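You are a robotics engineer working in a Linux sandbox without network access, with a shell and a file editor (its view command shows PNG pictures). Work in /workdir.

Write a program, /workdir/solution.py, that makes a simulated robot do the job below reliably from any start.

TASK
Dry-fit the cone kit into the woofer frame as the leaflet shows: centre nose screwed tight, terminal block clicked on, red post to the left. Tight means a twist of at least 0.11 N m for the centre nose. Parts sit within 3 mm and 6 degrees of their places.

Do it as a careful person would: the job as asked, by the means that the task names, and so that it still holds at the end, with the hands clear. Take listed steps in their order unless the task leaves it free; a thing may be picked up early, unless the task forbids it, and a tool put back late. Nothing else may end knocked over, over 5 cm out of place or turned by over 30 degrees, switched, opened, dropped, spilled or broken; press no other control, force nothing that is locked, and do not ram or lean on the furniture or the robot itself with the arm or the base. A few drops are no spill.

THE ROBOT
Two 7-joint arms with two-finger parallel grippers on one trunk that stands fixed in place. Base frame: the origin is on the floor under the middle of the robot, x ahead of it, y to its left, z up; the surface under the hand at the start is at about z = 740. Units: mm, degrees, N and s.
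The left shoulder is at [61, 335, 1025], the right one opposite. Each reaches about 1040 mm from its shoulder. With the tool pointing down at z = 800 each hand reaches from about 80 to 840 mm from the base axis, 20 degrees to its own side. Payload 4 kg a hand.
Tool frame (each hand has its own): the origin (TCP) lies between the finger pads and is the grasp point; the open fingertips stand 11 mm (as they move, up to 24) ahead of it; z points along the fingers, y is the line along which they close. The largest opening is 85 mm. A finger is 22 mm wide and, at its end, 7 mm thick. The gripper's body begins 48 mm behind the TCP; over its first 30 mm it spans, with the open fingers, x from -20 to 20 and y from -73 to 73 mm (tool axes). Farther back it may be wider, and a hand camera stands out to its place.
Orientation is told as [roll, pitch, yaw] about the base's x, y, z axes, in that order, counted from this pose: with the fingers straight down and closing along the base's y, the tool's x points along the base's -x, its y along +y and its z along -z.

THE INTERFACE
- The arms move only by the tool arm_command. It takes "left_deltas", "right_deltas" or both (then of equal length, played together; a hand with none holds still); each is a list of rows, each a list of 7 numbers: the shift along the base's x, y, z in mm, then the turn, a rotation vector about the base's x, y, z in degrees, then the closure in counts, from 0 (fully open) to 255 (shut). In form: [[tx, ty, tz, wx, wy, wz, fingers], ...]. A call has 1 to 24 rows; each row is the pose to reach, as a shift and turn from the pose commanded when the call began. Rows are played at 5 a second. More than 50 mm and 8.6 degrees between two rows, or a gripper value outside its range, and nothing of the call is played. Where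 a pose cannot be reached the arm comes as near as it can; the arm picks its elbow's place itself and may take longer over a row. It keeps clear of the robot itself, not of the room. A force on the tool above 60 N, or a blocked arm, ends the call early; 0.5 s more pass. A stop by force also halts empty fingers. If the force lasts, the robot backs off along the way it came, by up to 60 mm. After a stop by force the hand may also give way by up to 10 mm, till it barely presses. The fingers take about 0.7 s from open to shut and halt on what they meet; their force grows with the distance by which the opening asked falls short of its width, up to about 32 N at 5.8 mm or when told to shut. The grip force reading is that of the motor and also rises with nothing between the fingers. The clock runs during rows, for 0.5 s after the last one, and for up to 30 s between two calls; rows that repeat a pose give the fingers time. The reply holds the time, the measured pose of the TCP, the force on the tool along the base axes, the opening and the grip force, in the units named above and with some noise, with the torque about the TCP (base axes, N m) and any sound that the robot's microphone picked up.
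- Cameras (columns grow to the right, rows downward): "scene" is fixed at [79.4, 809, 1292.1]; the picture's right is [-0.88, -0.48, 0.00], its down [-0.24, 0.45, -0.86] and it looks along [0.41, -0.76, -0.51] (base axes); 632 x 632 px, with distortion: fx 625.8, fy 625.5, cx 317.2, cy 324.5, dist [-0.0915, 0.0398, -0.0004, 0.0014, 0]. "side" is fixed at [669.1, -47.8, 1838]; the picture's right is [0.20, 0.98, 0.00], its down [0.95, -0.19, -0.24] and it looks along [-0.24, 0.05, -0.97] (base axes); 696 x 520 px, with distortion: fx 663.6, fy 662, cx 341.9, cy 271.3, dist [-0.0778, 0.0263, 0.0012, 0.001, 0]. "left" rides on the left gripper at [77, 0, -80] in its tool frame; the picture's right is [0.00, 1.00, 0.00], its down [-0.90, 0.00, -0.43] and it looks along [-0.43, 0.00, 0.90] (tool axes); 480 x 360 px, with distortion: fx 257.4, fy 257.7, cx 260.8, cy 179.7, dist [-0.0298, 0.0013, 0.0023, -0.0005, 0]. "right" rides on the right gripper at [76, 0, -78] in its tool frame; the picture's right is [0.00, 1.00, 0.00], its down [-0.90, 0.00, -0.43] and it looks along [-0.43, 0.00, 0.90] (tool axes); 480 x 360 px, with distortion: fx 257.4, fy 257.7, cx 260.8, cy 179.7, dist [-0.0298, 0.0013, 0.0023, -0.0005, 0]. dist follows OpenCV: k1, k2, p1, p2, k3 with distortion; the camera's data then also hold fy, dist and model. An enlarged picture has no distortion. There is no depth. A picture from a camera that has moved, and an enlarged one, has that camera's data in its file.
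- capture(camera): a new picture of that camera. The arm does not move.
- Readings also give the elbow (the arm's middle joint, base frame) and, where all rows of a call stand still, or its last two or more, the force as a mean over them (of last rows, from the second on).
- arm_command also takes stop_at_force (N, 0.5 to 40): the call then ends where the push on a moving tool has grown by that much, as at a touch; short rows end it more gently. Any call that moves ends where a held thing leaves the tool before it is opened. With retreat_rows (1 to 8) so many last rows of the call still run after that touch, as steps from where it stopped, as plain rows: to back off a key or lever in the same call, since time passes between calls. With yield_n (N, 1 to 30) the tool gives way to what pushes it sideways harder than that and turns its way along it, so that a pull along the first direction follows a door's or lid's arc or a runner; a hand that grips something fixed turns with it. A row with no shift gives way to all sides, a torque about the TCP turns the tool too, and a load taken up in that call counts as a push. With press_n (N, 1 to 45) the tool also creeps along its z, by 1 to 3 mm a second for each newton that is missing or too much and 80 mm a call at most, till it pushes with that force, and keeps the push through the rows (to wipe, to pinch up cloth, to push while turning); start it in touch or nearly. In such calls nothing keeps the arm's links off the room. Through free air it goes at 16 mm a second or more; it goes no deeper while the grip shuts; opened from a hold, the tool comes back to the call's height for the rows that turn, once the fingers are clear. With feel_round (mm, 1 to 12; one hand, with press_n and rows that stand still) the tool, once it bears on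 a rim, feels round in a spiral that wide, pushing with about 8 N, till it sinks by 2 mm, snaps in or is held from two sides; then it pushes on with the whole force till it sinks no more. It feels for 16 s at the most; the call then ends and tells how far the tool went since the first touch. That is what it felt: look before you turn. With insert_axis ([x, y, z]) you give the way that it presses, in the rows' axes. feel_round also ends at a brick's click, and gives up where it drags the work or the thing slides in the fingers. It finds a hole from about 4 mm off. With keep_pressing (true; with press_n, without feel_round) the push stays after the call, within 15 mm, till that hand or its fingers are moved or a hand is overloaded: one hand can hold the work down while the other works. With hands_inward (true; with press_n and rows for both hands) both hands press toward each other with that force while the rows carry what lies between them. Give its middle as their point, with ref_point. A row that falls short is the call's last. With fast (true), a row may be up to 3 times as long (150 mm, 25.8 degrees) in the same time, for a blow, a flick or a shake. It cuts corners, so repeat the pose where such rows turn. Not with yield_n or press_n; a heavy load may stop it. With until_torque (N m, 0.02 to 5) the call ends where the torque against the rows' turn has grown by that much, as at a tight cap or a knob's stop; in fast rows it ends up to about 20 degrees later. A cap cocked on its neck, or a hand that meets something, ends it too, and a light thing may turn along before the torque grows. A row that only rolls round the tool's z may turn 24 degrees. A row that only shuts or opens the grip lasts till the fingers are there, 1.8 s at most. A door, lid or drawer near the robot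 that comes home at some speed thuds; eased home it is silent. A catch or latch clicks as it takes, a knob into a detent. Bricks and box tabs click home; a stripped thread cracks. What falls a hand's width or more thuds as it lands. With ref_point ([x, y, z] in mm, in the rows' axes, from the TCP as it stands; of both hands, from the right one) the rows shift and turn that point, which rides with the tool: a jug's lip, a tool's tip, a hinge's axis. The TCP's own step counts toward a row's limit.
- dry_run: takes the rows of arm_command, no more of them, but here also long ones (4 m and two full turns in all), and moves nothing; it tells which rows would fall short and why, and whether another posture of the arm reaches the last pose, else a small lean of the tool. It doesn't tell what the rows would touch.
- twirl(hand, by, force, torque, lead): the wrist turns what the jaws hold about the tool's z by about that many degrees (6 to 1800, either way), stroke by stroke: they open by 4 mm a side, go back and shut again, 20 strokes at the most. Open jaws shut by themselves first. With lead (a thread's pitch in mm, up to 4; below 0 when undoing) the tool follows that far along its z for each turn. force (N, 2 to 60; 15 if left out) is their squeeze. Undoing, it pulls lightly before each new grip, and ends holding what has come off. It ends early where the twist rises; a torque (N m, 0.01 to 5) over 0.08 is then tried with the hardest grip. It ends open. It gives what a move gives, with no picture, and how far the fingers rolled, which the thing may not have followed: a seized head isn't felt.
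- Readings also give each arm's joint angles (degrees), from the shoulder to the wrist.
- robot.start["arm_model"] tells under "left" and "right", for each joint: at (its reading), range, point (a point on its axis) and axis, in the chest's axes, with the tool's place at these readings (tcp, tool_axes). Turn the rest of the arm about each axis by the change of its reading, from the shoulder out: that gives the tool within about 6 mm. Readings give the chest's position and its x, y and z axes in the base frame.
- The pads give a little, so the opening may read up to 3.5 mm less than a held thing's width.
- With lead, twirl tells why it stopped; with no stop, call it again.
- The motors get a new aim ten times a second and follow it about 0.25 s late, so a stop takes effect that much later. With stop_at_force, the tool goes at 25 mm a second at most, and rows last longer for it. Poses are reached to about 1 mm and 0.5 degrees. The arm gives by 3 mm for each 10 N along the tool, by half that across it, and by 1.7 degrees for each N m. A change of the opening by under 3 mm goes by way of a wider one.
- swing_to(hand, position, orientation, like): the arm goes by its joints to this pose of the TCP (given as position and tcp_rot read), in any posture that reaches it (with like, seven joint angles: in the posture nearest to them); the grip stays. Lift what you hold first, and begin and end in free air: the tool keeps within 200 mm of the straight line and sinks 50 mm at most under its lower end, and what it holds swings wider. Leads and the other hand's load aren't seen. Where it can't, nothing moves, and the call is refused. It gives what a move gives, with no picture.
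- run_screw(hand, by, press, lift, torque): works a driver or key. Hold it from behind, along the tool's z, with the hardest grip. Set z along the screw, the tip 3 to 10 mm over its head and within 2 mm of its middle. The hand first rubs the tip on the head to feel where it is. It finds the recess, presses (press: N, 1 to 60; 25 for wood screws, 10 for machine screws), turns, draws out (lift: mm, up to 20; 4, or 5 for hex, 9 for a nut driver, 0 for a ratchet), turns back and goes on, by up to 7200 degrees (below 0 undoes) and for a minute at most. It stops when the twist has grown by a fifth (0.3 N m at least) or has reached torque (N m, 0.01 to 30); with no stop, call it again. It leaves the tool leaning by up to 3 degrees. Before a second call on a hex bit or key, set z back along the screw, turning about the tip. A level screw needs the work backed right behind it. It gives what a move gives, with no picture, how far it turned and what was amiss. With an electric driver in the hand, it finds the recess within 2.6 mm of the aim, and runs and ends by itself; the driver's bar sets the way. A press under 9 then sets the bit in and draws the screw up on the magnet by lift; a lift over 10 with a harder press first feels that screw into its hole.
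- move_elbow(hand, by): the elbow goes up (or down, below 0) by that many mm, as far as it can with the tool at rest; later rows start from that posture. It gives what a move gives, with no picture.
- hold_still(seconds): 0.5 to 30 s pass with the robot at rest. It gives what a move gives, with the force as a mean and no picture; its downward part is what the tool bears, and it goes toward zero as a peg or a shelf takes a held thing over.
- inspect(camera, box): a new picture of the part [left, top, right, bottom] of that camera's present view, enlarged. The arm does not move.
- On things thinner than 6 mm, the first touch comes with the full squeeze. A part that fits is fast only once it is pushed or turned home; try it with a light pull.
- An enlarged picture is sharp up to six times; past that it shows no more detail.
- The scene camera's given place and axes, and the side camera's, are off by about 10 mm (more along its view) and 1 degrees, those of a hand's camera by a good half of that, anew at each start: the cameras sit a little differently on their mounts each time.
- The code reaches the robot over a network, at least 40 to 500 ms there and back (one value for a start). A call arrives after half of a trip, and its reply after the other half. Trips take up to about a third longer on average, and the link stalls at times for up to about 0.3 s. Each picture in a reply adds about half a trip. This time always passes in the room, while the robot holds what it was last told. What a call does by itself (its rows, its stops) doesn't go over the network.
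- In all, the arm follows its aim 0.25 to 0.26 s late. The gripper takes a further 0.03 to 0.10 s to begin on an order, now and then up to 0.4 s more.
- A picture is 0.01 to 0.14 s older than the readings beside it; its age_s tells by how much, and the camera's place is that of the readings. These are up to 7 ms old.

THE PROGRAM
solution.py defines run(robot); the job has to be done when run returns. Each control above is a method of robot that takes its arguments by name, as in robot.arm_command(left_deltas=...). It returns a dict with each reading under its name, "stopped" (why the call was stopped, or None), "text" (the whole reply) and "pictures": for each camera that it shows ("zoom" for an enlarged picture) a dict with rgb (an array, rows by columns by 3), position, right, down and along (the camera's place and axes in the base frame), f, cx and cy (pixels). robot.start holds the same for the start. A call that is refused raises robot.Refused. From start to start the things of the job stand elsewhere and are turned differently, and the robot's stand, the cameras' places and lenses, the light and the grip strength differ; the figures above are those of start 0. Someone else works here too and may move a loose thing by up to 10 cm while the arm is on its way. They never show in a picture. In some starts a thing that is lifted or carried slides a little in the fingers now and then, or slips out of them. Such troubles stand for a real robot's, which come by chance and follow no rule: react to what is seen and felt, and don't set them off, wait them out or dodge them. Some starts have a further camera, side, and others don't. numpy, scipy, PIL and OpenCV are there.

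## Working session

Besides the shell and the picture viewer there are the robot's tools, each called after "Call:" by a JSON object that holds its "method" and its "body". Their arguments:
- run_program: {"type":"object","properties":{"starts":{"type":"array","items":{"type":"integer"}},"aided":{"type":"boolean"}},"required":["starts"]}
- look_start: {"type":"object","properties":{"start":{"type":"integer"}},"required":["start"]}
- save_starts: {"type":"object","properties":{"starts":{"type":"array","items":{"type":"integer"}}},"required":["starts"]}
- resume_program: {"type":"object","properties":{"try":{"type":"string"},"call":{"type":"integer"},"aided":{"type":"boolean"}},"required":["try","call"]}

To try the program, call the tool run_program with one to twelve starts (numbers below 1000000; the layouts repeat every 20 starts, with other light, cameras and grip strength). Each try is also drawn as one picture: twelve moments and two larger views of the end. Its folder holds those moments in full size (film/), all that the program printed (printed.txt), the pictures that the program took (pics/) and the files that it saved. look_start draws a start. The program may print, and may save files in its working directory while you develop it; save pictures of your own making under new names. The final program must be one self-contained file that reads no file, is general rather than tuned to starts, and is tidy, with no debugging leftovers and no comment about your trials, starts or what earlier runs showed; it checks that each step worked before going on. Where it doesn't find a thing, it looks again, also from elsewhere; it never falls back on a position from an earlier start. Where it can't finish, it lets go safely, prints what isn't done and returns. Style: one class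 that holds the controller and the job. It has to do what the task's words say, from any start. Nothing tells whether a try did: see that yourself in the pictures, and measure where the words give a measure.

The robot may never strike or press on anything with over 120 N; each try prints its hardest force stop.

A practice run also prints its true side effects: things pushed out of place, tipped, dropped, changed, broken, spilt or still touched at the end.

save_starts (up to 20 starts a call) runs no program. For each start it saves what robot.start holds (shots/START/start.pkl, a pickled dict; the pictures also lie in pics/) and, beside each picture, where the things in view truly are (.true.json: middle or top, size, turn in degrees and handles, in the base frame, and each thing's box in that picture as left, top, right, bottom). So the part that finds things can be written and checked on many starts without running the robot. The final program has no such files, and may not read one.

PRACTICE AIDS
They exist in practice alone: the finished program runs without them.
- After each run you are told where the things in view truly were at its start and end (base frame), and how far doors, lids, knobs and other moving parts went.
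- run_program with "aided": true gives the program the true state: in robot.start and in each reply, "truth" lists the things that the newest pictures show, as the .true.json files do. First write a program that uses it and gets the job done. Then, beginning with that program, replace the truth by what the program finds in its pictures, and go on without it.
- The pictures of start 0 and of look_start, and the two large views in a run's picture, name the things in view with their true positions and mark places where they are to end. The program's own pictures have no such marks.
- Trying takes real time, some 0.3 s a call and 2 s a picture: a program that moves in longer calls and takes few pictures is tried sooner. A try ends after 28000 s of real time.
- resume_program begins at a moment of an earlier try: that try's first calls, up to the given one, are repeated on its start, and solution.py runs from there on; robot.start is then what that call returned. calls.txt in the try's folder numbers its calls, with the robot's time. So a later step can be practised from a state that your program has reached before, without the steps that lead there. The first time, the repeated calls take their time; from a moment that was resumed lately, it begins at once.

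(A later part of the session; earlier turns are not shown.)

```bash
cd /workdir && cat src/p1.py
```

```text
"""Dry-fits the cone kit into the woofer frame, in the order of the leaflet.

Lengths are mm, angles degrees. A pose is a 4 x 4 matrix; a part's origin is the middle of its foot.
"""
from contextlib import suppress
from types import SimpleNamespace

import cv2
import numpy as np
from scipy.ndimage import gaussian_filter, gaussian_filter1d
from scipy.spatial.transform import Rotation

TABLE_Z = 740.0
TABLE_RGB = np.array([200.0, 172.0, 128.0])
UP = np.array([0.0, 0.0, 1.0])
TOOL_DOWN = np.diag([-1.0, 1.0, -1.0])
CAMERA_IN_TOOL = np.array([77.0, 0.0, -80.0])

# Colour keys: weights of red, green and blue.
LIGHT = np.array([0.3, 0.4, 0.3])
WARM = np.array([1.0, 0.0, -1.0])       # zero for any grey
ORANGE = np.array([0.7, 0.0, -1.1])     # zero for the table, in light or shade
RED = np.array([0.9, -1.0, 0.0])
ANY = np.zeros(3)                       # any change of colour


# ---------------------------------------------------------------- geometry

def pose_of(position, yaw=0.0, pitch=0.0, roll=0.0):
    pose = np.eye(4)
    pose[:3, :3] = Rotation.from_euler("xyz", [roll, pitch, yaw], degrees=True).as_matrix()
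    pose[:3, 3] = position
    return pose


def tool_pose(position, yaw=0.0, pitch=0.0, roll=0.0):
    pose = pose_of(position, yaw, pitch, roll)
    pose[:3, :3] = pose[:3, :3] @ TOOL_DOWN
    return pose


def apply(pose, points):
    return np.asarray(points, float) @ pose[:3, :3].T + pose[:3, 3]


def nudged(pose, change):
    """The pose shifted by change[:3] and turned by change[3:], both in its own axes."""
    step = np.eye(4)
    step[:3, :3] = cv2.Rodrigues(np.radians(change[3:]))[0]
    step[:3, 3] = change[:3]
    return pose @ step


def shifted(pose, shift):
    return pose_of(shift) @ pose


def yaw_of(pose):
    return np.degrees(np.arctan2(pose[1, 0], pose[0, 0]))


def tilt_of(pose):
    return np.degrees(np.arccos(np.clip(pose[2, 2], -1, 1)))


def wrapped(angle):
    return (angle + 180.0) % 360.0 - 180.0


def heading(angle):
    angle = np.radians(angle)
    return np.stack([np.cos(angle), np.sin(angle), np.zeros_like(angle)], -1)


def norm(vectors):
    return np.linalg.norm(vectors, axis=-1)


# ---------------------------------------------------------------- cameras

def make_view(picture, mount, balance):
    """A picture with its camera. mount corrects the camera's given pose, balance its colour cast."""
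    given = np.eye(4)
    axes = np.array([picture["right"], picture["down"], picture["along"]], float).T
    given[:3, :3] = Rotation.from_matrix(axes).as_matrix()
    given[:3, 3] = picture["position"]
    image = cv2.GaussianBlur(picture["rgb"].astype(np.float32) * np.float32(balance), (0, 0), 0.7)
    return SimpleNamespace(
        image=image, given=given, pose=nudged(given, mount), dist=picture.get("dist"), masks=None,
        focal=np.array([picture["f"], picture.get("fy", picture["f"])]),
        centre=np.array([picture["cx"], picture["cy"]]))


def project(view, points):
    local = (np.asarray(points, float) - view.pose[:3, 3]) @ view.pose[:3, :3]
    flat = local[..., :2] / np.maximum(local[..., 2:], 1e-3)
    if view.dist is not None:
        k1, k2, p1, p2, k3 = view.dist
        x, y = np.clip(flat[..., 0], -2, 2), np.clip(flat[..., 1], -2, 2)
        r = x * x + y * y
        scale = 1 + r * (k1 + r * (k2 + r * k3))
        flat = np.stack([x * scale + 2 * p1 * x * y + p2 * (r + 2 * x * x),
                         y * scale + p1 * (r + 2 * y * y) + 2 * p2 * x * y], -1)
    return flat * view.focal + view.centre


def in_picture(view, pixels, margin=2):
    height, width = view.image.shape[:2]
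    return ((pixels >= margin) & (pixels <= np.array([width, height]) - 1 - margin)).all(-1)


def sample(image, pixels):
    pixels = pixels.astype(np.float32)
    return cv2.remap(image, pixels[..., 0], pixels[..., 1], cv2.INTER_LINEAR,
                     borderMode=cv2.BORDER_REPLICATE)


def pixels_per_mm(view, point):
    return view.focal[0] / ((point - view.pose[:3, 3]) @ view.pose[:3, 2])


def behind(view, points, body):
    """Which points lie within a body's outline in the picture, or within a millimetre of it."""
    corners = cv2.convexHull(np.float32(project(view, body)))[:, 0]
    normals = (np.roll(corners, -1, 0) - corners)[:, ::-1] * [1, -1]
    beyond = ((project(view, points)[:, None] - corners) * normals).sum(2) / norm(normals)
    return beyond.max(1, initial=-np.inf) < 1.0 + pixels_per_mm(view, body.mean(0))


def plan_view(view, middle, half, step):
    """The picture resampled on the level plane through middle: colours, points and what is in view."""
    ticks = np.arange(-half, half + step / 2, step)
    points = np.stack(np.meshgrid(ticks, ticks, [0.0], indexing="ij"), -1)[:, :, 0] + middle
    pixels = project(view, points)
    blur = 0.4 * step * pixels_per_mm(view, middle)
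    image = cv2.GaussianBlur(view.image, (0, 0), blur) if blur > 0.7 else view.image
    return sample(image, pixels), points, in_picture(view, pixels)


# ---------------------------------------------------------------- edge models and their fit

def edge(points, along, outward, key, side=0):
    """Rows of an edge model. The colour key rises across the edge toward outward.

    side 1 (-1) keeps a point only where outward faces toward (away from) the camera.
    """
    columns = [np.broadcast_to(column, points.shape) for column in (points, along, outward, key)]
    return np.column_stack(columns + [np.full(len(points), side)])


def ring(radius, z, key, side=0, span=(0, 360), middle=(0, 0), count=72):
    angles = span[0] + (np.arange(count) + 0.5) / count * (span[1] - span[0])
    return edge(heading(angles) * radius + [*middle, z], heading(angles + 90), heading(angles), key, side)


def line(start, end, key, side=0, count=10):
    """A level edge; outward is to the right of the way from start to end."""
    start, end = np.array(start, float), np.array(end, float)
    along = (end - start) / norm(end - start)
    points = start + np.linspace(0.1, 0.9, count)[:, None] * (end - start)
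    return edge(points, along, np.cross(along, UP), key, side)


def revolved(profile):
    return np.vstack([heading(np.arange(0, 360, 5.0)) * radius + z * UP for radius, z in profile])


def cuboid(low, high, step=8.0):
    ticks = [np.linspace(a, b, int((b - a) / step) + 1 + (b > a)) for a, b in zip(low, high)]
    return np.stack(np.meshgrid(*ticks), -1).reshape(-1, 3)


def shape(edges=(), bodies=(), covers=()):
    """An edge model: fixed edges, the joint outline of bodies with their colour keys, and bodies that hide edges."""
    return SimpleNamespace(edges=np.vstack([np.zeros((0, 13)), *edges]), bodies=bodies, covers=covers)


def placed(model, pose):
    rows = model.edges
    rows = np.column_stack([apply(pose, rows[:, :3]), rows[:, 3:6] @ pose[:3, :3].T, rows[:, 6:9] @ pose[:3, :3].T,
                            rows[:, 9:]])
    return shape([rows], [(apply(pose, body), key) for body, key in model.bodies])


def outline(view, pose, body, key, count=72):
    """The edge model of a convex body's silhouette."""
    pixels = project(view, apply(pose, body))
    loop = cv2.convexHull(pixels.astype(np.float32), returnPoints=False)[:, 0]
    loop = np.append(loop, loop[0])
    run = np.append(0, np.cumsum(norm(np.diff(pixels[loop], axis=0))))
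    marks = (np.arange(count)[:, None] + [0.0, 0.5, 1.0]) / count * run[-1]
    before, points, after = np.stack([np.interp(marks, run, body[loop, k]) for k in range(3)], -1).swapaxes(0, 1)
    along = (after - before) / norm(after - before)[:, None]
    outward = np.cross(along, points - apply(np.linalg.inv(pose), view.pose[:3, 3]))
    outward *= (np.sign((outward * (points - body.mean(0))).sum(1)) / norm(outward))[:, None]
    return edge(points, along, outward, key)


def match_edges(view, model, pose, reach, hidden=None):
    """Pairs the model's points with the picture's edges up to reach mm away."""
    rows = model.edges
    for body, key in model.bodies:
        rim = outline(view, pose, body, key)
        for other in (other for other, _ in model.bodies if other is not body):
            rim = rim[~behind(view, apply(pose, rim[:, :3]), apply(pose, other))]
        rows = np.vstack([rows, rim])
    eye = apply(np.linalg.inv(pose), view.pose[:3, 3])
    rows = rows[rows[:, 12] * ((eye - rows[:, :3]) * rows[:, 6:9]).sum(1) >= 0]
    world = apply(pose, rows[:, :3])
    keep = in_picture(view, project(view, world), 4)
    for body in model.covers:
        keep &= ~behind(view, world, apply(pose, body))
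    if hidden is not None:
        keep &= ~hidden(view, world)
    rows = rows[keep]
    if len(rows) < 8:
        return None
    pixels = project(view, world[keep])
    along = project(view, apply(pose, rows[:, :3] + 0.1 * rows[:, 3:6])) - pixels
    outward = project(view, apply(pose, rows[:, :3] + 0.1 * rows[:, 6:9])) - pixels
    normals = along[:, ::-1] * [1, -1]
    normals *= (np.sign((normals * outward).sum(1)) / (norm(normals) + 1e-9))[:, None]
    scale = pixels_per_mm(view, pose[:3, 3])
    span = max(reach * scale, 1.5)
    steps = np.arange(-np.ceil(span) - 4, np.ceil(span) + 4.1, 0.5)
    colours = sample(view.image, pixels[:, None] + steps[None, :, None] * normals[:, None])
    change = 2 * gaussian_filter1d(colours, 1.6, axis=1, order=1)
    keys = rows[:, None, 9:12]
    slope = np.where(keys.any(2), (change * keys).sum(2), norm(change))
    peak = (slope >= np.roll(slope, 1, 1)) & (slope >= np.roll(slope, -1, 1)) & (abs(steps) <= span)
    merit = np.where(peak, slope * np.exp(-0.5 * (steps / span) ** 2), 0)
    index = np.arange(len(rows))
    best = np.clip(merit.argmax(1), 1, len(steps) - 2)
    low, top, high = (slope[index, best + k] for k in (-1, 0, 1))
    offset = steps[best] + 0.5 * np.clip(0.5 * (low - high) / (low - 2 * top + high - 1e-9), -0.5, 0.5)
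    return SimpleNamespace(view=view, points=rows[:, :3], normals=normals, found=merit[index, best] > 1.0,
                           pixels=pixels + offset[:, None] * normals)


def misfit(match, pose):
    """How far, in pixels, each model point lies from its edge."""
    gaps = ((project(match.view, apply(pose, match.points)) - match.pixels) * match.normals).sum(1)
    return gaps[match.found]


def robust_solve(residuals, values, spread, softness, rounds=4):
    """Gauss-Newton with Cauchy weights. spread is each value's prior about zero; 0 holds it."""
    values = values.copy()
    free = np.flatnonzero(spread)
    for _ in range(rounds):
        gaps = residuals(values)
        slopes = np.stack([(residuals(values + 0.01 * np.eye(len(values))[k]) - gaps) / 0.01 for k in free], 1)
        weighted = slopes.T / (1 + (gaps / softness) ** 2) / softness ** 2
        prior = 1 / spread[free] ** 2
        values[free] -= np.linalg.solve(weighted @ slopes + np.diag(prior), weighted @ gaps + prior * values[free])
    return values


def fit_model(views, model, start, spread, reaches=(4, 2, 1, 0.6), hidden=None):
    """Moves a model onto the edges in these views. Gives its pose and the share of points that agree."""
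    def residuals(trial):
        return np.concatenate([misfit(match, nudged(start, trial)) for match in matches])

    change, scale = np.zeros(6), pixels_per_mm(views[0], start[:3, 3])
    for reach in reaches:
        matches = [match_edges(view, model, nudged(start, change), reach, hidden) for view in views]
        if any(match is None or match.found.sum() < 8 for match in matches):
            return start, 0.0
        change = robust_solve(residuals, change, np.array(spread, float), max(0.5, 0.25 * reach * scale))
    agreeing = (abs(residuals(change)) < max(0.8, 0.35 * scale)).sum()
    return nudged(start, change), agreeing / sum(len(match.points) for match in matches)


def round_about(pose, radius):
    return [pose, *(shifted(pose, radius * way) for way in heading(np.arange(0, 360, 60.0)))]


def best_fit(views, model, starts, spread, reaches=(4, 2, 1, 0.6), hidden=None):
    return max((fit_model(views, model, start, spread, reaches, hidden) for start in starts), key=lambda fit: fit[1])
```

```bash
cd /workdir && cat src/p2.py
```

```text
# ---------------------------------------------------------------- the frame, the leaflet and the kit

RIM_RADIUS, RIM_Z, POST_Z = 79.0, 78.0, 84.0
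PIN_RADIUS, TAB_Z = 96.0, 71.5
ARC_INNER, ARC_OUTER, ARC_HALF_ANGLE = 64.2, 75.7, 42.0
ARC_MIDDLE = (ARC_INNER + ARC_OUTER) / 2
LEAFLET_HALF_WIDTH, LEAFLET_SLOPE = 210.0, np.array([193.0, 0.0, 265.0])


def frame_shape(empty):
    """The frame, with its tab toward -x."""
    corners = [(-80, 16.8, TAB_Z), (-105, 16.8, TAB_Z), (-105, -16.8, TAB_Z), (-80, -16.8, TAB_Z)]
    edges = [ring(RIM_RADIUS, z, WARM, side, (-165, 165), count=160) for z, side in ((RIM_Z, -1), (73, 1))]
    for start, end in zip(corners, corners[1:]):
        edges += [line(start, end, WARM, -1, 16), line(start - 2 * UP, end - 2 * UP, WARM, 1, 16)]
    for angle in range(0, 360, 60) if empty else ():
        window = (angle + 11, angle + 49)
        edges += [ring(63.15, 71, -WARM, -1, window, count=14), ring(63.15, 73.3, -WARM, 1, window, count=14)]
    return shape(edges)


def arc_shape():
    """A gasket, bulging toward +x; the origin is under the middle of its strip."""
    edges, span, middle = [], (-ARC_HALF_ANGLE + 1, ARC_HALF_ANGLE - 1), (-ARC_MIDDLE, 0)
    for z, side in ((9.6, -1), (0, 1)):
        edges += [ring(ARC_OUTER, z, -ORANGE, side, span, middle, 30),
                  ring(ARC_INNER, z, ORANGE, -side, span, middle, 30)]
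        for angle, radii in ((ARC_HALF_ANGLE, (ARC_OUTER, ARC_INNER)), (-ARC_HALF_ANGLE, (ARC_INNER, ARC_OUTER))):
            edges.append(line(*(heading(angle) * radius + [*middle, z] for radius in radii), -ORANGE, side, 14))
    return shape(edges)


def block_shape():
    """The terminal block, with its red post toward +y."""
    edges = []
    for z, post_z, side in ((15.6, 20.3, -1), (0, 16.3, 1)):
        corners = [(7.8, -15.7, z), (7.8, 15.7, z), (-7.8, 15.7, z), (-7.8, -15.7, z), (7.8, -15.7, z)]
        edges += [line(start, end, LIGHT, side) for start, end in zip(corners, corners[1:])]
        edges += [ring(4.5, post_z, -RED, side, middle=(0, 8), count=36),
                  ring(4.5, post_z, -LIGHT, side, middle=(0, -8), count=36)]
    return shape(edges)


def kit_part(name, model, body, colour, area, **measures):
    """A part: its edge model, points on its surface, the test for its colour and its area seen from above.

    Among the measures, width is what the fingers grip, tips their height over the foot and spare their
    extra opening. closing, for a part that is not round, is the bearing along which they close.
    entry, inside and seat are the foot's heights where it meets the work, where it has surely gone in and
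    where it rests; play is how far off it still goes in, and leeway how far off it may be seen when fitted.
    trust weighs its model against others, and ends are two patches of which the first is the redder.
    """
    defaults = {"closing": None, "play": 0.8, "leeway": 3.2, "trust": 1.0, "ends": (), "righted": None,
                "tint": colour, "fitted_model": model, "height": body[:, 2].max(), "radius": norm(body[:, :2]).max()}
    return SimpleNamespace(name=name, model=model, body=body, colour=colour, area=area, **{**defaults, **measures})


def fallen(part, model, hold, area, width, ends=(), yaw=0.0, pitch=90.0, trust=0.9):
    """A part that has fallen over: turned by yaw, then tipped toward +x by pitch.

    Its origin is under the point hold mm from its foot. righted is its pose when tipped back about that point,
    far enough for it to settle on its next face.
    """
    def resting(tip):
        turned = pose_of([0, 0, 0], pitch=tip) @ pose_of([0, 0, -hold], yaw)
        return shifted(turned, -apply(turned, part.body)[:, 2].min() * UP)

    rest = resting(pitch)
    return kit_part(part.name, placed(model, rest), apply(rest, part.body), part.colour, area, width=width, tips=3,
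                    spare=16, closing=90, trust=trust, tint=part.tint, ends=[apply(rest, end) for end in ends],
                    righted=resting(max(pitch - 77, 0)) @ np.linalg.inv(rest))


EMPTY_FRAME, FRAME, ARC_SHAPE = frame_shape(True), frame_shape(False), arc_shape()
FRAME_BODY = np.vstack([revolved([(RIM_RADIUS, RIM_Z), (RIM_RADIUS, 70), (60, 50), (45, 30), (45, 10)]),
                        revolved([(11, 55), (11, 70), (4, POST_Z)]), cuboid((-105, -17, 70), (-79, 17, 78))])
COIL_BODY = revolved([(13.9, 0), (13.9, 12), (13.3, 35), (13.3, 46), (13.3, 57.3)])
NOSE_BODY = revolved([(11.3, 0), (11.3, 23), (10.6, 28), (8.6, 33), (5.2, 38), (1.4, 41)])
TREBLE_BODY = revolved([(15.3, 0), (15.3, 10), (26, 20.4)])
BLOCK_BOX = cuboid((-7.8, -15.7, 0), (7.8, 15.7, 15.6))
RED_POST, WHITE_POST = (revolved([(4.5, 15.6), (4.5, 20.3)]) + [0, side, 0] for side in (8, -8))

COIL = kit_part(
    "voice coil", shape([ring(11.9, 57.3, LIGHT)], [(COIL_BODY, -ORANGE)]), COIL_BODY, "orange", (400, 2400),
    fitted_model=shape([ring(11.3, 57.3, WARM), ring(13.3, 57.3, -WARM, -1)]),
    width=26.1, tips=34, spare=16, entry=71, inside=66, seat=12)
SPIDER = kit_part(
    "spider ring", shape([ring(14.3, 11.6, LIGHT), ring(16.5, 11.6, -LIGHT)],
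                         [(revolved([(36, 0), (36, 2.4)]), -ORANGE)]),
    revolved([(36, 0), (36, 2.4), (16.5, 11.6)]), "yellow", (1800, 5500),
    width=32.6, tips=5, spare=14, entry=70, inside=66, seat=36)
WOOFER = kit_part(
    "woofer cone", shape([], [(revolved([(71.8, 25.6), (71.8, 27.1)]), LIGHT)]),
    revolved([(16.3, 0), (72, 25), (72, 26.5), (58, 30)]), "black", (9000, 21000),
    width=32.8, tips=10.5, spare=7, entry=70, inside=66, seat=48)
TREBLE = kit_part(
    "treble cone", shape([ring(26.0, 20.4, -LIGHT), ring(14.1, 10, LIGHT)]), TREBLE_BODY, "cream", (900, 4200),
    tint="table", width=50.6, tips=9, spare=16, entry=70, inside=67, seat=64)
NOSE = kit_part(
    "centre nose", shape([], [(NOSE_BODY, ANY)]), NOSE_BODY, "grey", (90, 1100),
    width=22.4, tips=15, spare=16, entry=84, inside=81, seat=78.2)
ARC = kit_part(
    "gasket arc", ARC_SHAPE, ARC_SHAPE.edges[:, :3], "orange", (800, 2400),
    width=13, tips=4.8, spare=14, closing=0, entry=78, inside=76.3, seat=75, play=1.6, leeway=2.1)
BLOCK = kit_part(
    "terminal block", block_shape(), np.vstack([BLOCK_BOX, RED_POST[::6], WHITE_POST[::6]]), "red and black",
    (300, 1300), width=31.9, tips=4.5, spare=14, closing=90, entry=78, inside=73, seat=71.3)
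NOSE_TIGHT_Z = 72.0

STEPS = [COIL, SPIDER, WOOFER, TREBLE, NOSE, ARC, ARC, ARC, ARC, BLOCK]
KIT = {part.name: part for part in STEPS}
WINDING = heading(np.linspace(125, 235, 24)) * 13 + 12 * UP
LYING_COIL = shape([edge(WINDING, np.cross(UP, WINDING) / 13, UP, LIGHT)],
                   [(revolved([(13.3, 0), (13.3, 12), (13, 56.4)]), -RED)])
TUMBLED_BLOCK = shape([], [(BLOCK_BOX, LIGHT), (RED_POST, -RED), (WHITE_POST, WARM)])
FALLEN = [
    fallen(COIL, LYING_COIL, 29, (900, 2600), COIL.width, (WINDING - 6 * UP, WINDING + 38 * UP)),
    fallen(NOSE, NOSE.model, 15.5, (90, 1300), NOSE.width),
    fallen(TREBLE, shape([], [(TREBLE_BODY, ANY)]), 20, (500, 3500), TREBLE.width, pitch=62),
    *(fallen(BLOCK, TUMBLED_BLOCK, 10, (200, 1300), width, (RED_POST, WHITE_POST), yaw)
      for width, yaw in ((BLOCK.width, 0), (BLOCK.width, 180), (15.9, 90), (15.9, 270))),
    fallen(BLOCK, shape([], [(BLOCK_BOX, LIGHT)]), 8, (300, 1300), BLOCK.width, pitch=180, trust=0.6)]


# ---------------------------------------------------------------- finding things

def disc(radius):
    return cv2.getStructuringElement(cv2.MORPH_ELLIPSE, (2 * max(int(round(radius)), 1) + 1,) * 2)


def colour_masks(view):
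    """Which pixels have the table's colour, and which that of each kind of part."""
    if view.masks is not None:
        return view.masks
    red, green, blue = np.moveaxis(np.log(view.image + 8), -1, 0)
    warm, ruddy, light = red - blue - 0.42, red - green - 0.145, green - np.log(180)
    scale = view.focal[0] / (view.pose[2, 3] - TABLE_Z)
    table = (abs(warm) < 0.15) & (abs(ruddy) < 0.1) & (light > -1.1)
    smooth = cv2.GaussianBlur(light, (0, 0), max(0.5, 0.5 * scale))
    sharp = np.hypot(*np.gradient(smooth)) * scale > 0.028
    plain = cv2.erode(np.uint8(table), disc(4 * scale)) > 0
    masks = {
        "orange": (warm > 0.2) & (ruddy > 0.14),
        "yellow": (warm > 0.35) & (ruddy < 0.2 * warm),
        "black": (warm < -0.22) & (light < -0.4),
        "cream": cv2.morphologyEx(np.uint8(sharp & plain), cv2.MORPH_CLOSE, disc(6 * scale)),
        "grey": (cv2.GaussianBlur(warm, (0, 0), scale) < -0.1) & (light > -1.0),
        "red and black": (warm < -0.15) | (ruddy > 0.3) | (light < -1.1),
        "table": table}
    view.masks = {colour: np.uint8(mask) for colour, mask in masks.items()}
    return view.masks


def colours_at(view, pose, points):
    return sample(view.image, project(view, apply(pose, points))[None])[0].T + 4


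def has_colour(view, part, pose):
    """False where an orange or dark part's pose shows nothing of that colour: the frame's edges can match a model."""
    red, green, _ = colours_at(view, pose, part.body)
    shares = {"orange": np.mean(red > 1.3 * green) / 0.06, "red and black": np.mean(green < 85) / 0.4}
    return shares.get(part.colour, 1.0) >= 1.0


def doubt(view, part, pose):
    """By how much a match counts for less because the colours don't bear it out."""
    redness = [np.log(red / green).mean() for red, green, _ in (colours_at(view, pose, end) for end in part.ends)]
    wrong_way = np.clip(1 - (redness[0] - redness[1]) / 0.12, 0, 1) if redness else 0
    return 0.4 * wrong_way + (not has_colour(view, part, pose))


def on_level(view, pixels, z):
    """The points at height z that are seen at these pixels of a picture without distortion."""
    rays = np.append((pixels - view.centre) / view.focal, np.ones_like(pixels[..., :1]), -1) @ view.pose[:3, :3].T
    return view.pose[:3, 3] + rays * (z - view.pose[2, 3]) / rays[..., 2:]


def blobs(view, part, table_z):
    """The outlines of patches that have the part's colour and size and lie on the table."""
    masks = colour_masks(view)
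    scale = view.focal[0] / (view.pose[2, 3] - table_z)
    for contour in cv2.findContours(masks[part.colour], cv2.RETR_LIST, cv2.CHAIN_APPROX_NONE)[0]:
        pixels = contour[:, 0].astype(float)
        if len(pixels) < 8 or cv2.contourArea(contour, True) > 0 or not in_picture(view, pixels).all():
            continue
        points = on_level(view, pixels, table_z + part.height / 2)
        if not part.area[0] < cv2.contourArea(np.float32(points[:, :2])) < part.area[1]:
            continue
        patch = cv2.drawContours(np.zeros_like(masks["table"]), [contour], -1, 1, -1)
        around = cv2.dilate(patch, disc(12 * scale)) > cv2.dilate(patch, disc(4 * scale))
        if masks["table"][around].mean() > 0.55:
            yield points


def pale_discs(view, part, table_z):
    """The outlines of discs of the part's size that have the table's colour but are a little lighter."""
    middle = on_level(view, np.array(view.image.shape[1::-1]) / 2, table_z + part.height)
    colours, points, seen = plan_view(view, middle, 400, 1.5)
    table = sample(colour_masks(view)["table"], project(view, points))
    slopes = np.gradient(np.log(colours @ LIGHT + 8))
    offsets = np.meshgrid(*[np.arange(-30, 31, 1.5)] * 2, indexing="ij")
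    band = abs(np.hypot(*offsets) - part.radius) < 1.2
    score = -sum(cv2.filter2D(seen * table * slope / (np.hypot(*slopes) + 0.02), -1, band * offset / band.sum())
                 for slope, offset in zip(slopes, offsets)) / part.radius
    for spot in points[(score > 0.3) & (score == cv2.dilate(score, disc(15)))]:
        yield spot + part.radius * heading(np.arange(0, 360, 30.0))


def find_parts(view, part, table_z):
    """The parts of that kind that rest on the table in this view, as pairs of pose and quality."""
    for points in (pale_discs if part is TREBLE else blobs)(view, part, table_z):
        middle, size, turn = cv2.minAreaRect(np.float32(points[:, :2]))
        if part.closing is None:
            starts = round_about(pose_of([*middle, table_z]), 5)
        else:
            inset = (part.body.min(0) + part.body.max(0)) / 2 * [1, 1, 0]
            turn += 90 * (size[0] > size[1])
            flips = (-15, 0, 15, 165, 180, 195) if part.righted is None else range(0, 360, 18)
            starts = [pose_of([*middle, table_z], turn + flip) @ pose_of(-inset) for flip in flips]
        spread = [8, 8, 0, 0, 0, 0 if part.closing is None else 10]
        fits = (fit_model([view], part.model, start, spread, (5, 3, 1.5, 0.8)) for start in starts)
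        yield max(((pose, quality - doubt(view, part, pose)) for pose, quality in fits), key=lambda fit: fit[1])


def likely_poses(views, part, frame, known):
    """Poses on top of the frame at which the part covers its own colour in all views, and no more than that.

    They are drawn by chance and bred from the best. known are points on things that are accounted for.
    """
    rng, middle = np.random.default_rng(0), part.body.mean(0)
    inside = rng.choice(part.body, 48, replace=False) - middle
    points = np.vstack([inside, inside * (1 + 8 / norm(inside))[:, None]])
    maps = []
    for view in views:
        mask, scale = colour_masks(view)[part.tint].copy(), pixels_per_mm(view, apply(frame, RIM_Z * UP))
        for pixel in project(view, known):
            cv2.circle(mask, np.int32(pixel).tolist(), int(6 * scale), 0, -1)
        maps.append(cv2.GaussianBlur(np.float32(cv2.dilate(mask, disc(scale))), (0, 0), 1.5 * scale))
    limits = np.array([[-95, -95, 50, -180, -45, -45], [95, 95, 105, 180, 45, 45]])
    draws = rng.uniform(*limits, (30000, 6))
    for scatter in (7, 5, 3, 2, 1):
        turns = Rotation.from_euler("zyx", draws[:, 3:], degrees=True).as_matrix()
        world = points @ turns.swapaxes(1, 2) + (frame[:3, 3] + draws[:, :3])[:, None]
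        cover = np.minimum(*(sample(image, project(view, world)) for view, image in zip(views, maps)))
        best = np.argsort(0.6 * cover[:, 48:].mean(1) - cover[:, :48].mean(1))[:200]
        poses = [pose_of(frame[:3, 3] + draw[:3], roll=draw[5]) @ pose_of([0, 0, 0], pitch=draw[4])
                 @ pose_of([0, 0, 0], draw[3]) @ pose_of(-middle) for draw in draws[best[::20]]]
        draws = draws[best].repeat(40, 0) + scatter * rng.normal(0, [1, 1, 1, 2, 2, 2], (8000, 6))
    return poses


def find_frame(view, middle, half, model, scales=(1.0,), yaws=range(-21, 22, 7)):
    """The frame's pose and quality. Its rim is a band that lacks the table's colour, with table round it."""
    step = 2.0
    colours, points, seen = plan_view(view, middle + RIM_Z * UP, half + 90, step)
    warm = np.log((colours[..., 0] + 8) / (colours[..., 2] + 8)) - 0.42
    table = np.where(seen, np.clip(1.6 - abs(warm) / 0.16, 0, 1), 0.5).astype(np.float32)
    radius = np.hypot(*np.meshgrid(*[np.arange(-100, 101, step)] * 2))
    best, spot = -np.inf, None
    for scale in scales:
        band, outside = ((radius > low * scale) & (radius < high * scale) for low, high in ((70, 78), (80, 87)))
        score = cv2.filter2D(table, -1, np.float32(outside / outside.sum() - band / band.sum()))
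        score[abs(points - middle)[..., :2].max(-1) > half] = -1
        if score.max() > best:
            best, eye = score.max(), view.pose[:3, 3]
            spot = eye + (points[np.unravel_index(score.argmax(), score.shape)] - eye) / scale
    spread = [5, 5, 10 * (len(scales) > 1), 0, 0, 5]
    pose, quality = best_fit([view], model, [pose_of(spot - RIM_Z * UP, yaw) for yaw in yaws], spread)
    return pose, min(quality, best + 0.2)


def find_leaflet(views, frame):
    """The pose of the middle of the leaflet's foot: a grey board behind the frame. None without one."""
    across = np.linspace(-195, 195, 14)[:, None] * [0, 1, 0]
    rising = np.linspace(0.05, 0.3, 5)[:, None] * LEAFLET_SLOPE
    inside, outside = (np.vstack([across + [margin, 0, 0], *(rising + [0, side * (LEAFLET_HALF_WIDTH - margin), 0]
                                                             for side in (1, -1))]) for margin in (6, -6))
    tables = [np.float32(colour_masks(view)["table"]) for view in views]

    def contrast(spots, yaw):
        total, count = 0.0, 1e-6
        for view, table in zip(views, tables):
            first, second = (project(view, spots[:, None] + apply(pose_of([0, 0, 0], yaw), points))
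                             for points in (inside, outside))
            seen = in_picture(view, first) & in_picture(view, second)
            total, count = total + seen * (sample(table, second) - sample(table, first)), count + seen
        return (total / count).mean(1)

    spots = cuboid(frame[:3, 3] + [100, -260, 0], frame[:3, 3] + [380, 260, 0], 6.0)
    scores = {yaw: contrast(spots, yaw) for yaw in range(-12, 13, 2)}
    yaw = max(scores, key=lambda turn: scores[turn].max())
    return pose_of(spots[scores[yaw].argmax()], yaw) if scores[yaw].max() > 0.4 else None


def calibrate(views, sightings):
    """The camera's mount and the frame's pose that explain all views of the empty frame; and the misfit left."""
    start = pose_of([*np.mean([pose[:2, 3] for pose in sightings], 0), TABLE_Z], yaw_of(sightings[0]))
    spread = np.array([6, 6, 12, 0.7, 0.7, 0.7, 30, 30, 0, 0, 0, 10])
    values = np.zeros(12)
    matches = [match_edges(view, EMPTY_FRAME, pose, 1.5) for view, pose in zip(views, sightings)]

    def residuals(trial):
        for view in views:
            view.pose = nudged(view.given, trial[:6])
        return np.concatenate([misfit(match, nudged(start, trial[6:])) for match in matches])

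    for softness in (30, 3):
        values = robust_solve(residuals, values, spread, softness)
    for reach in (2, 1, 1, 1):
        residuals(values)
        matches = [match_edges(view, EMPTY_FRAME, nudged(start, values[6:]), reach) for view in views]
        values = robust_solve(residuals, values, spread, 0.5)
    return values[:6], nudged(start, values[6:]), np.median(abs(residuals(values)))
```

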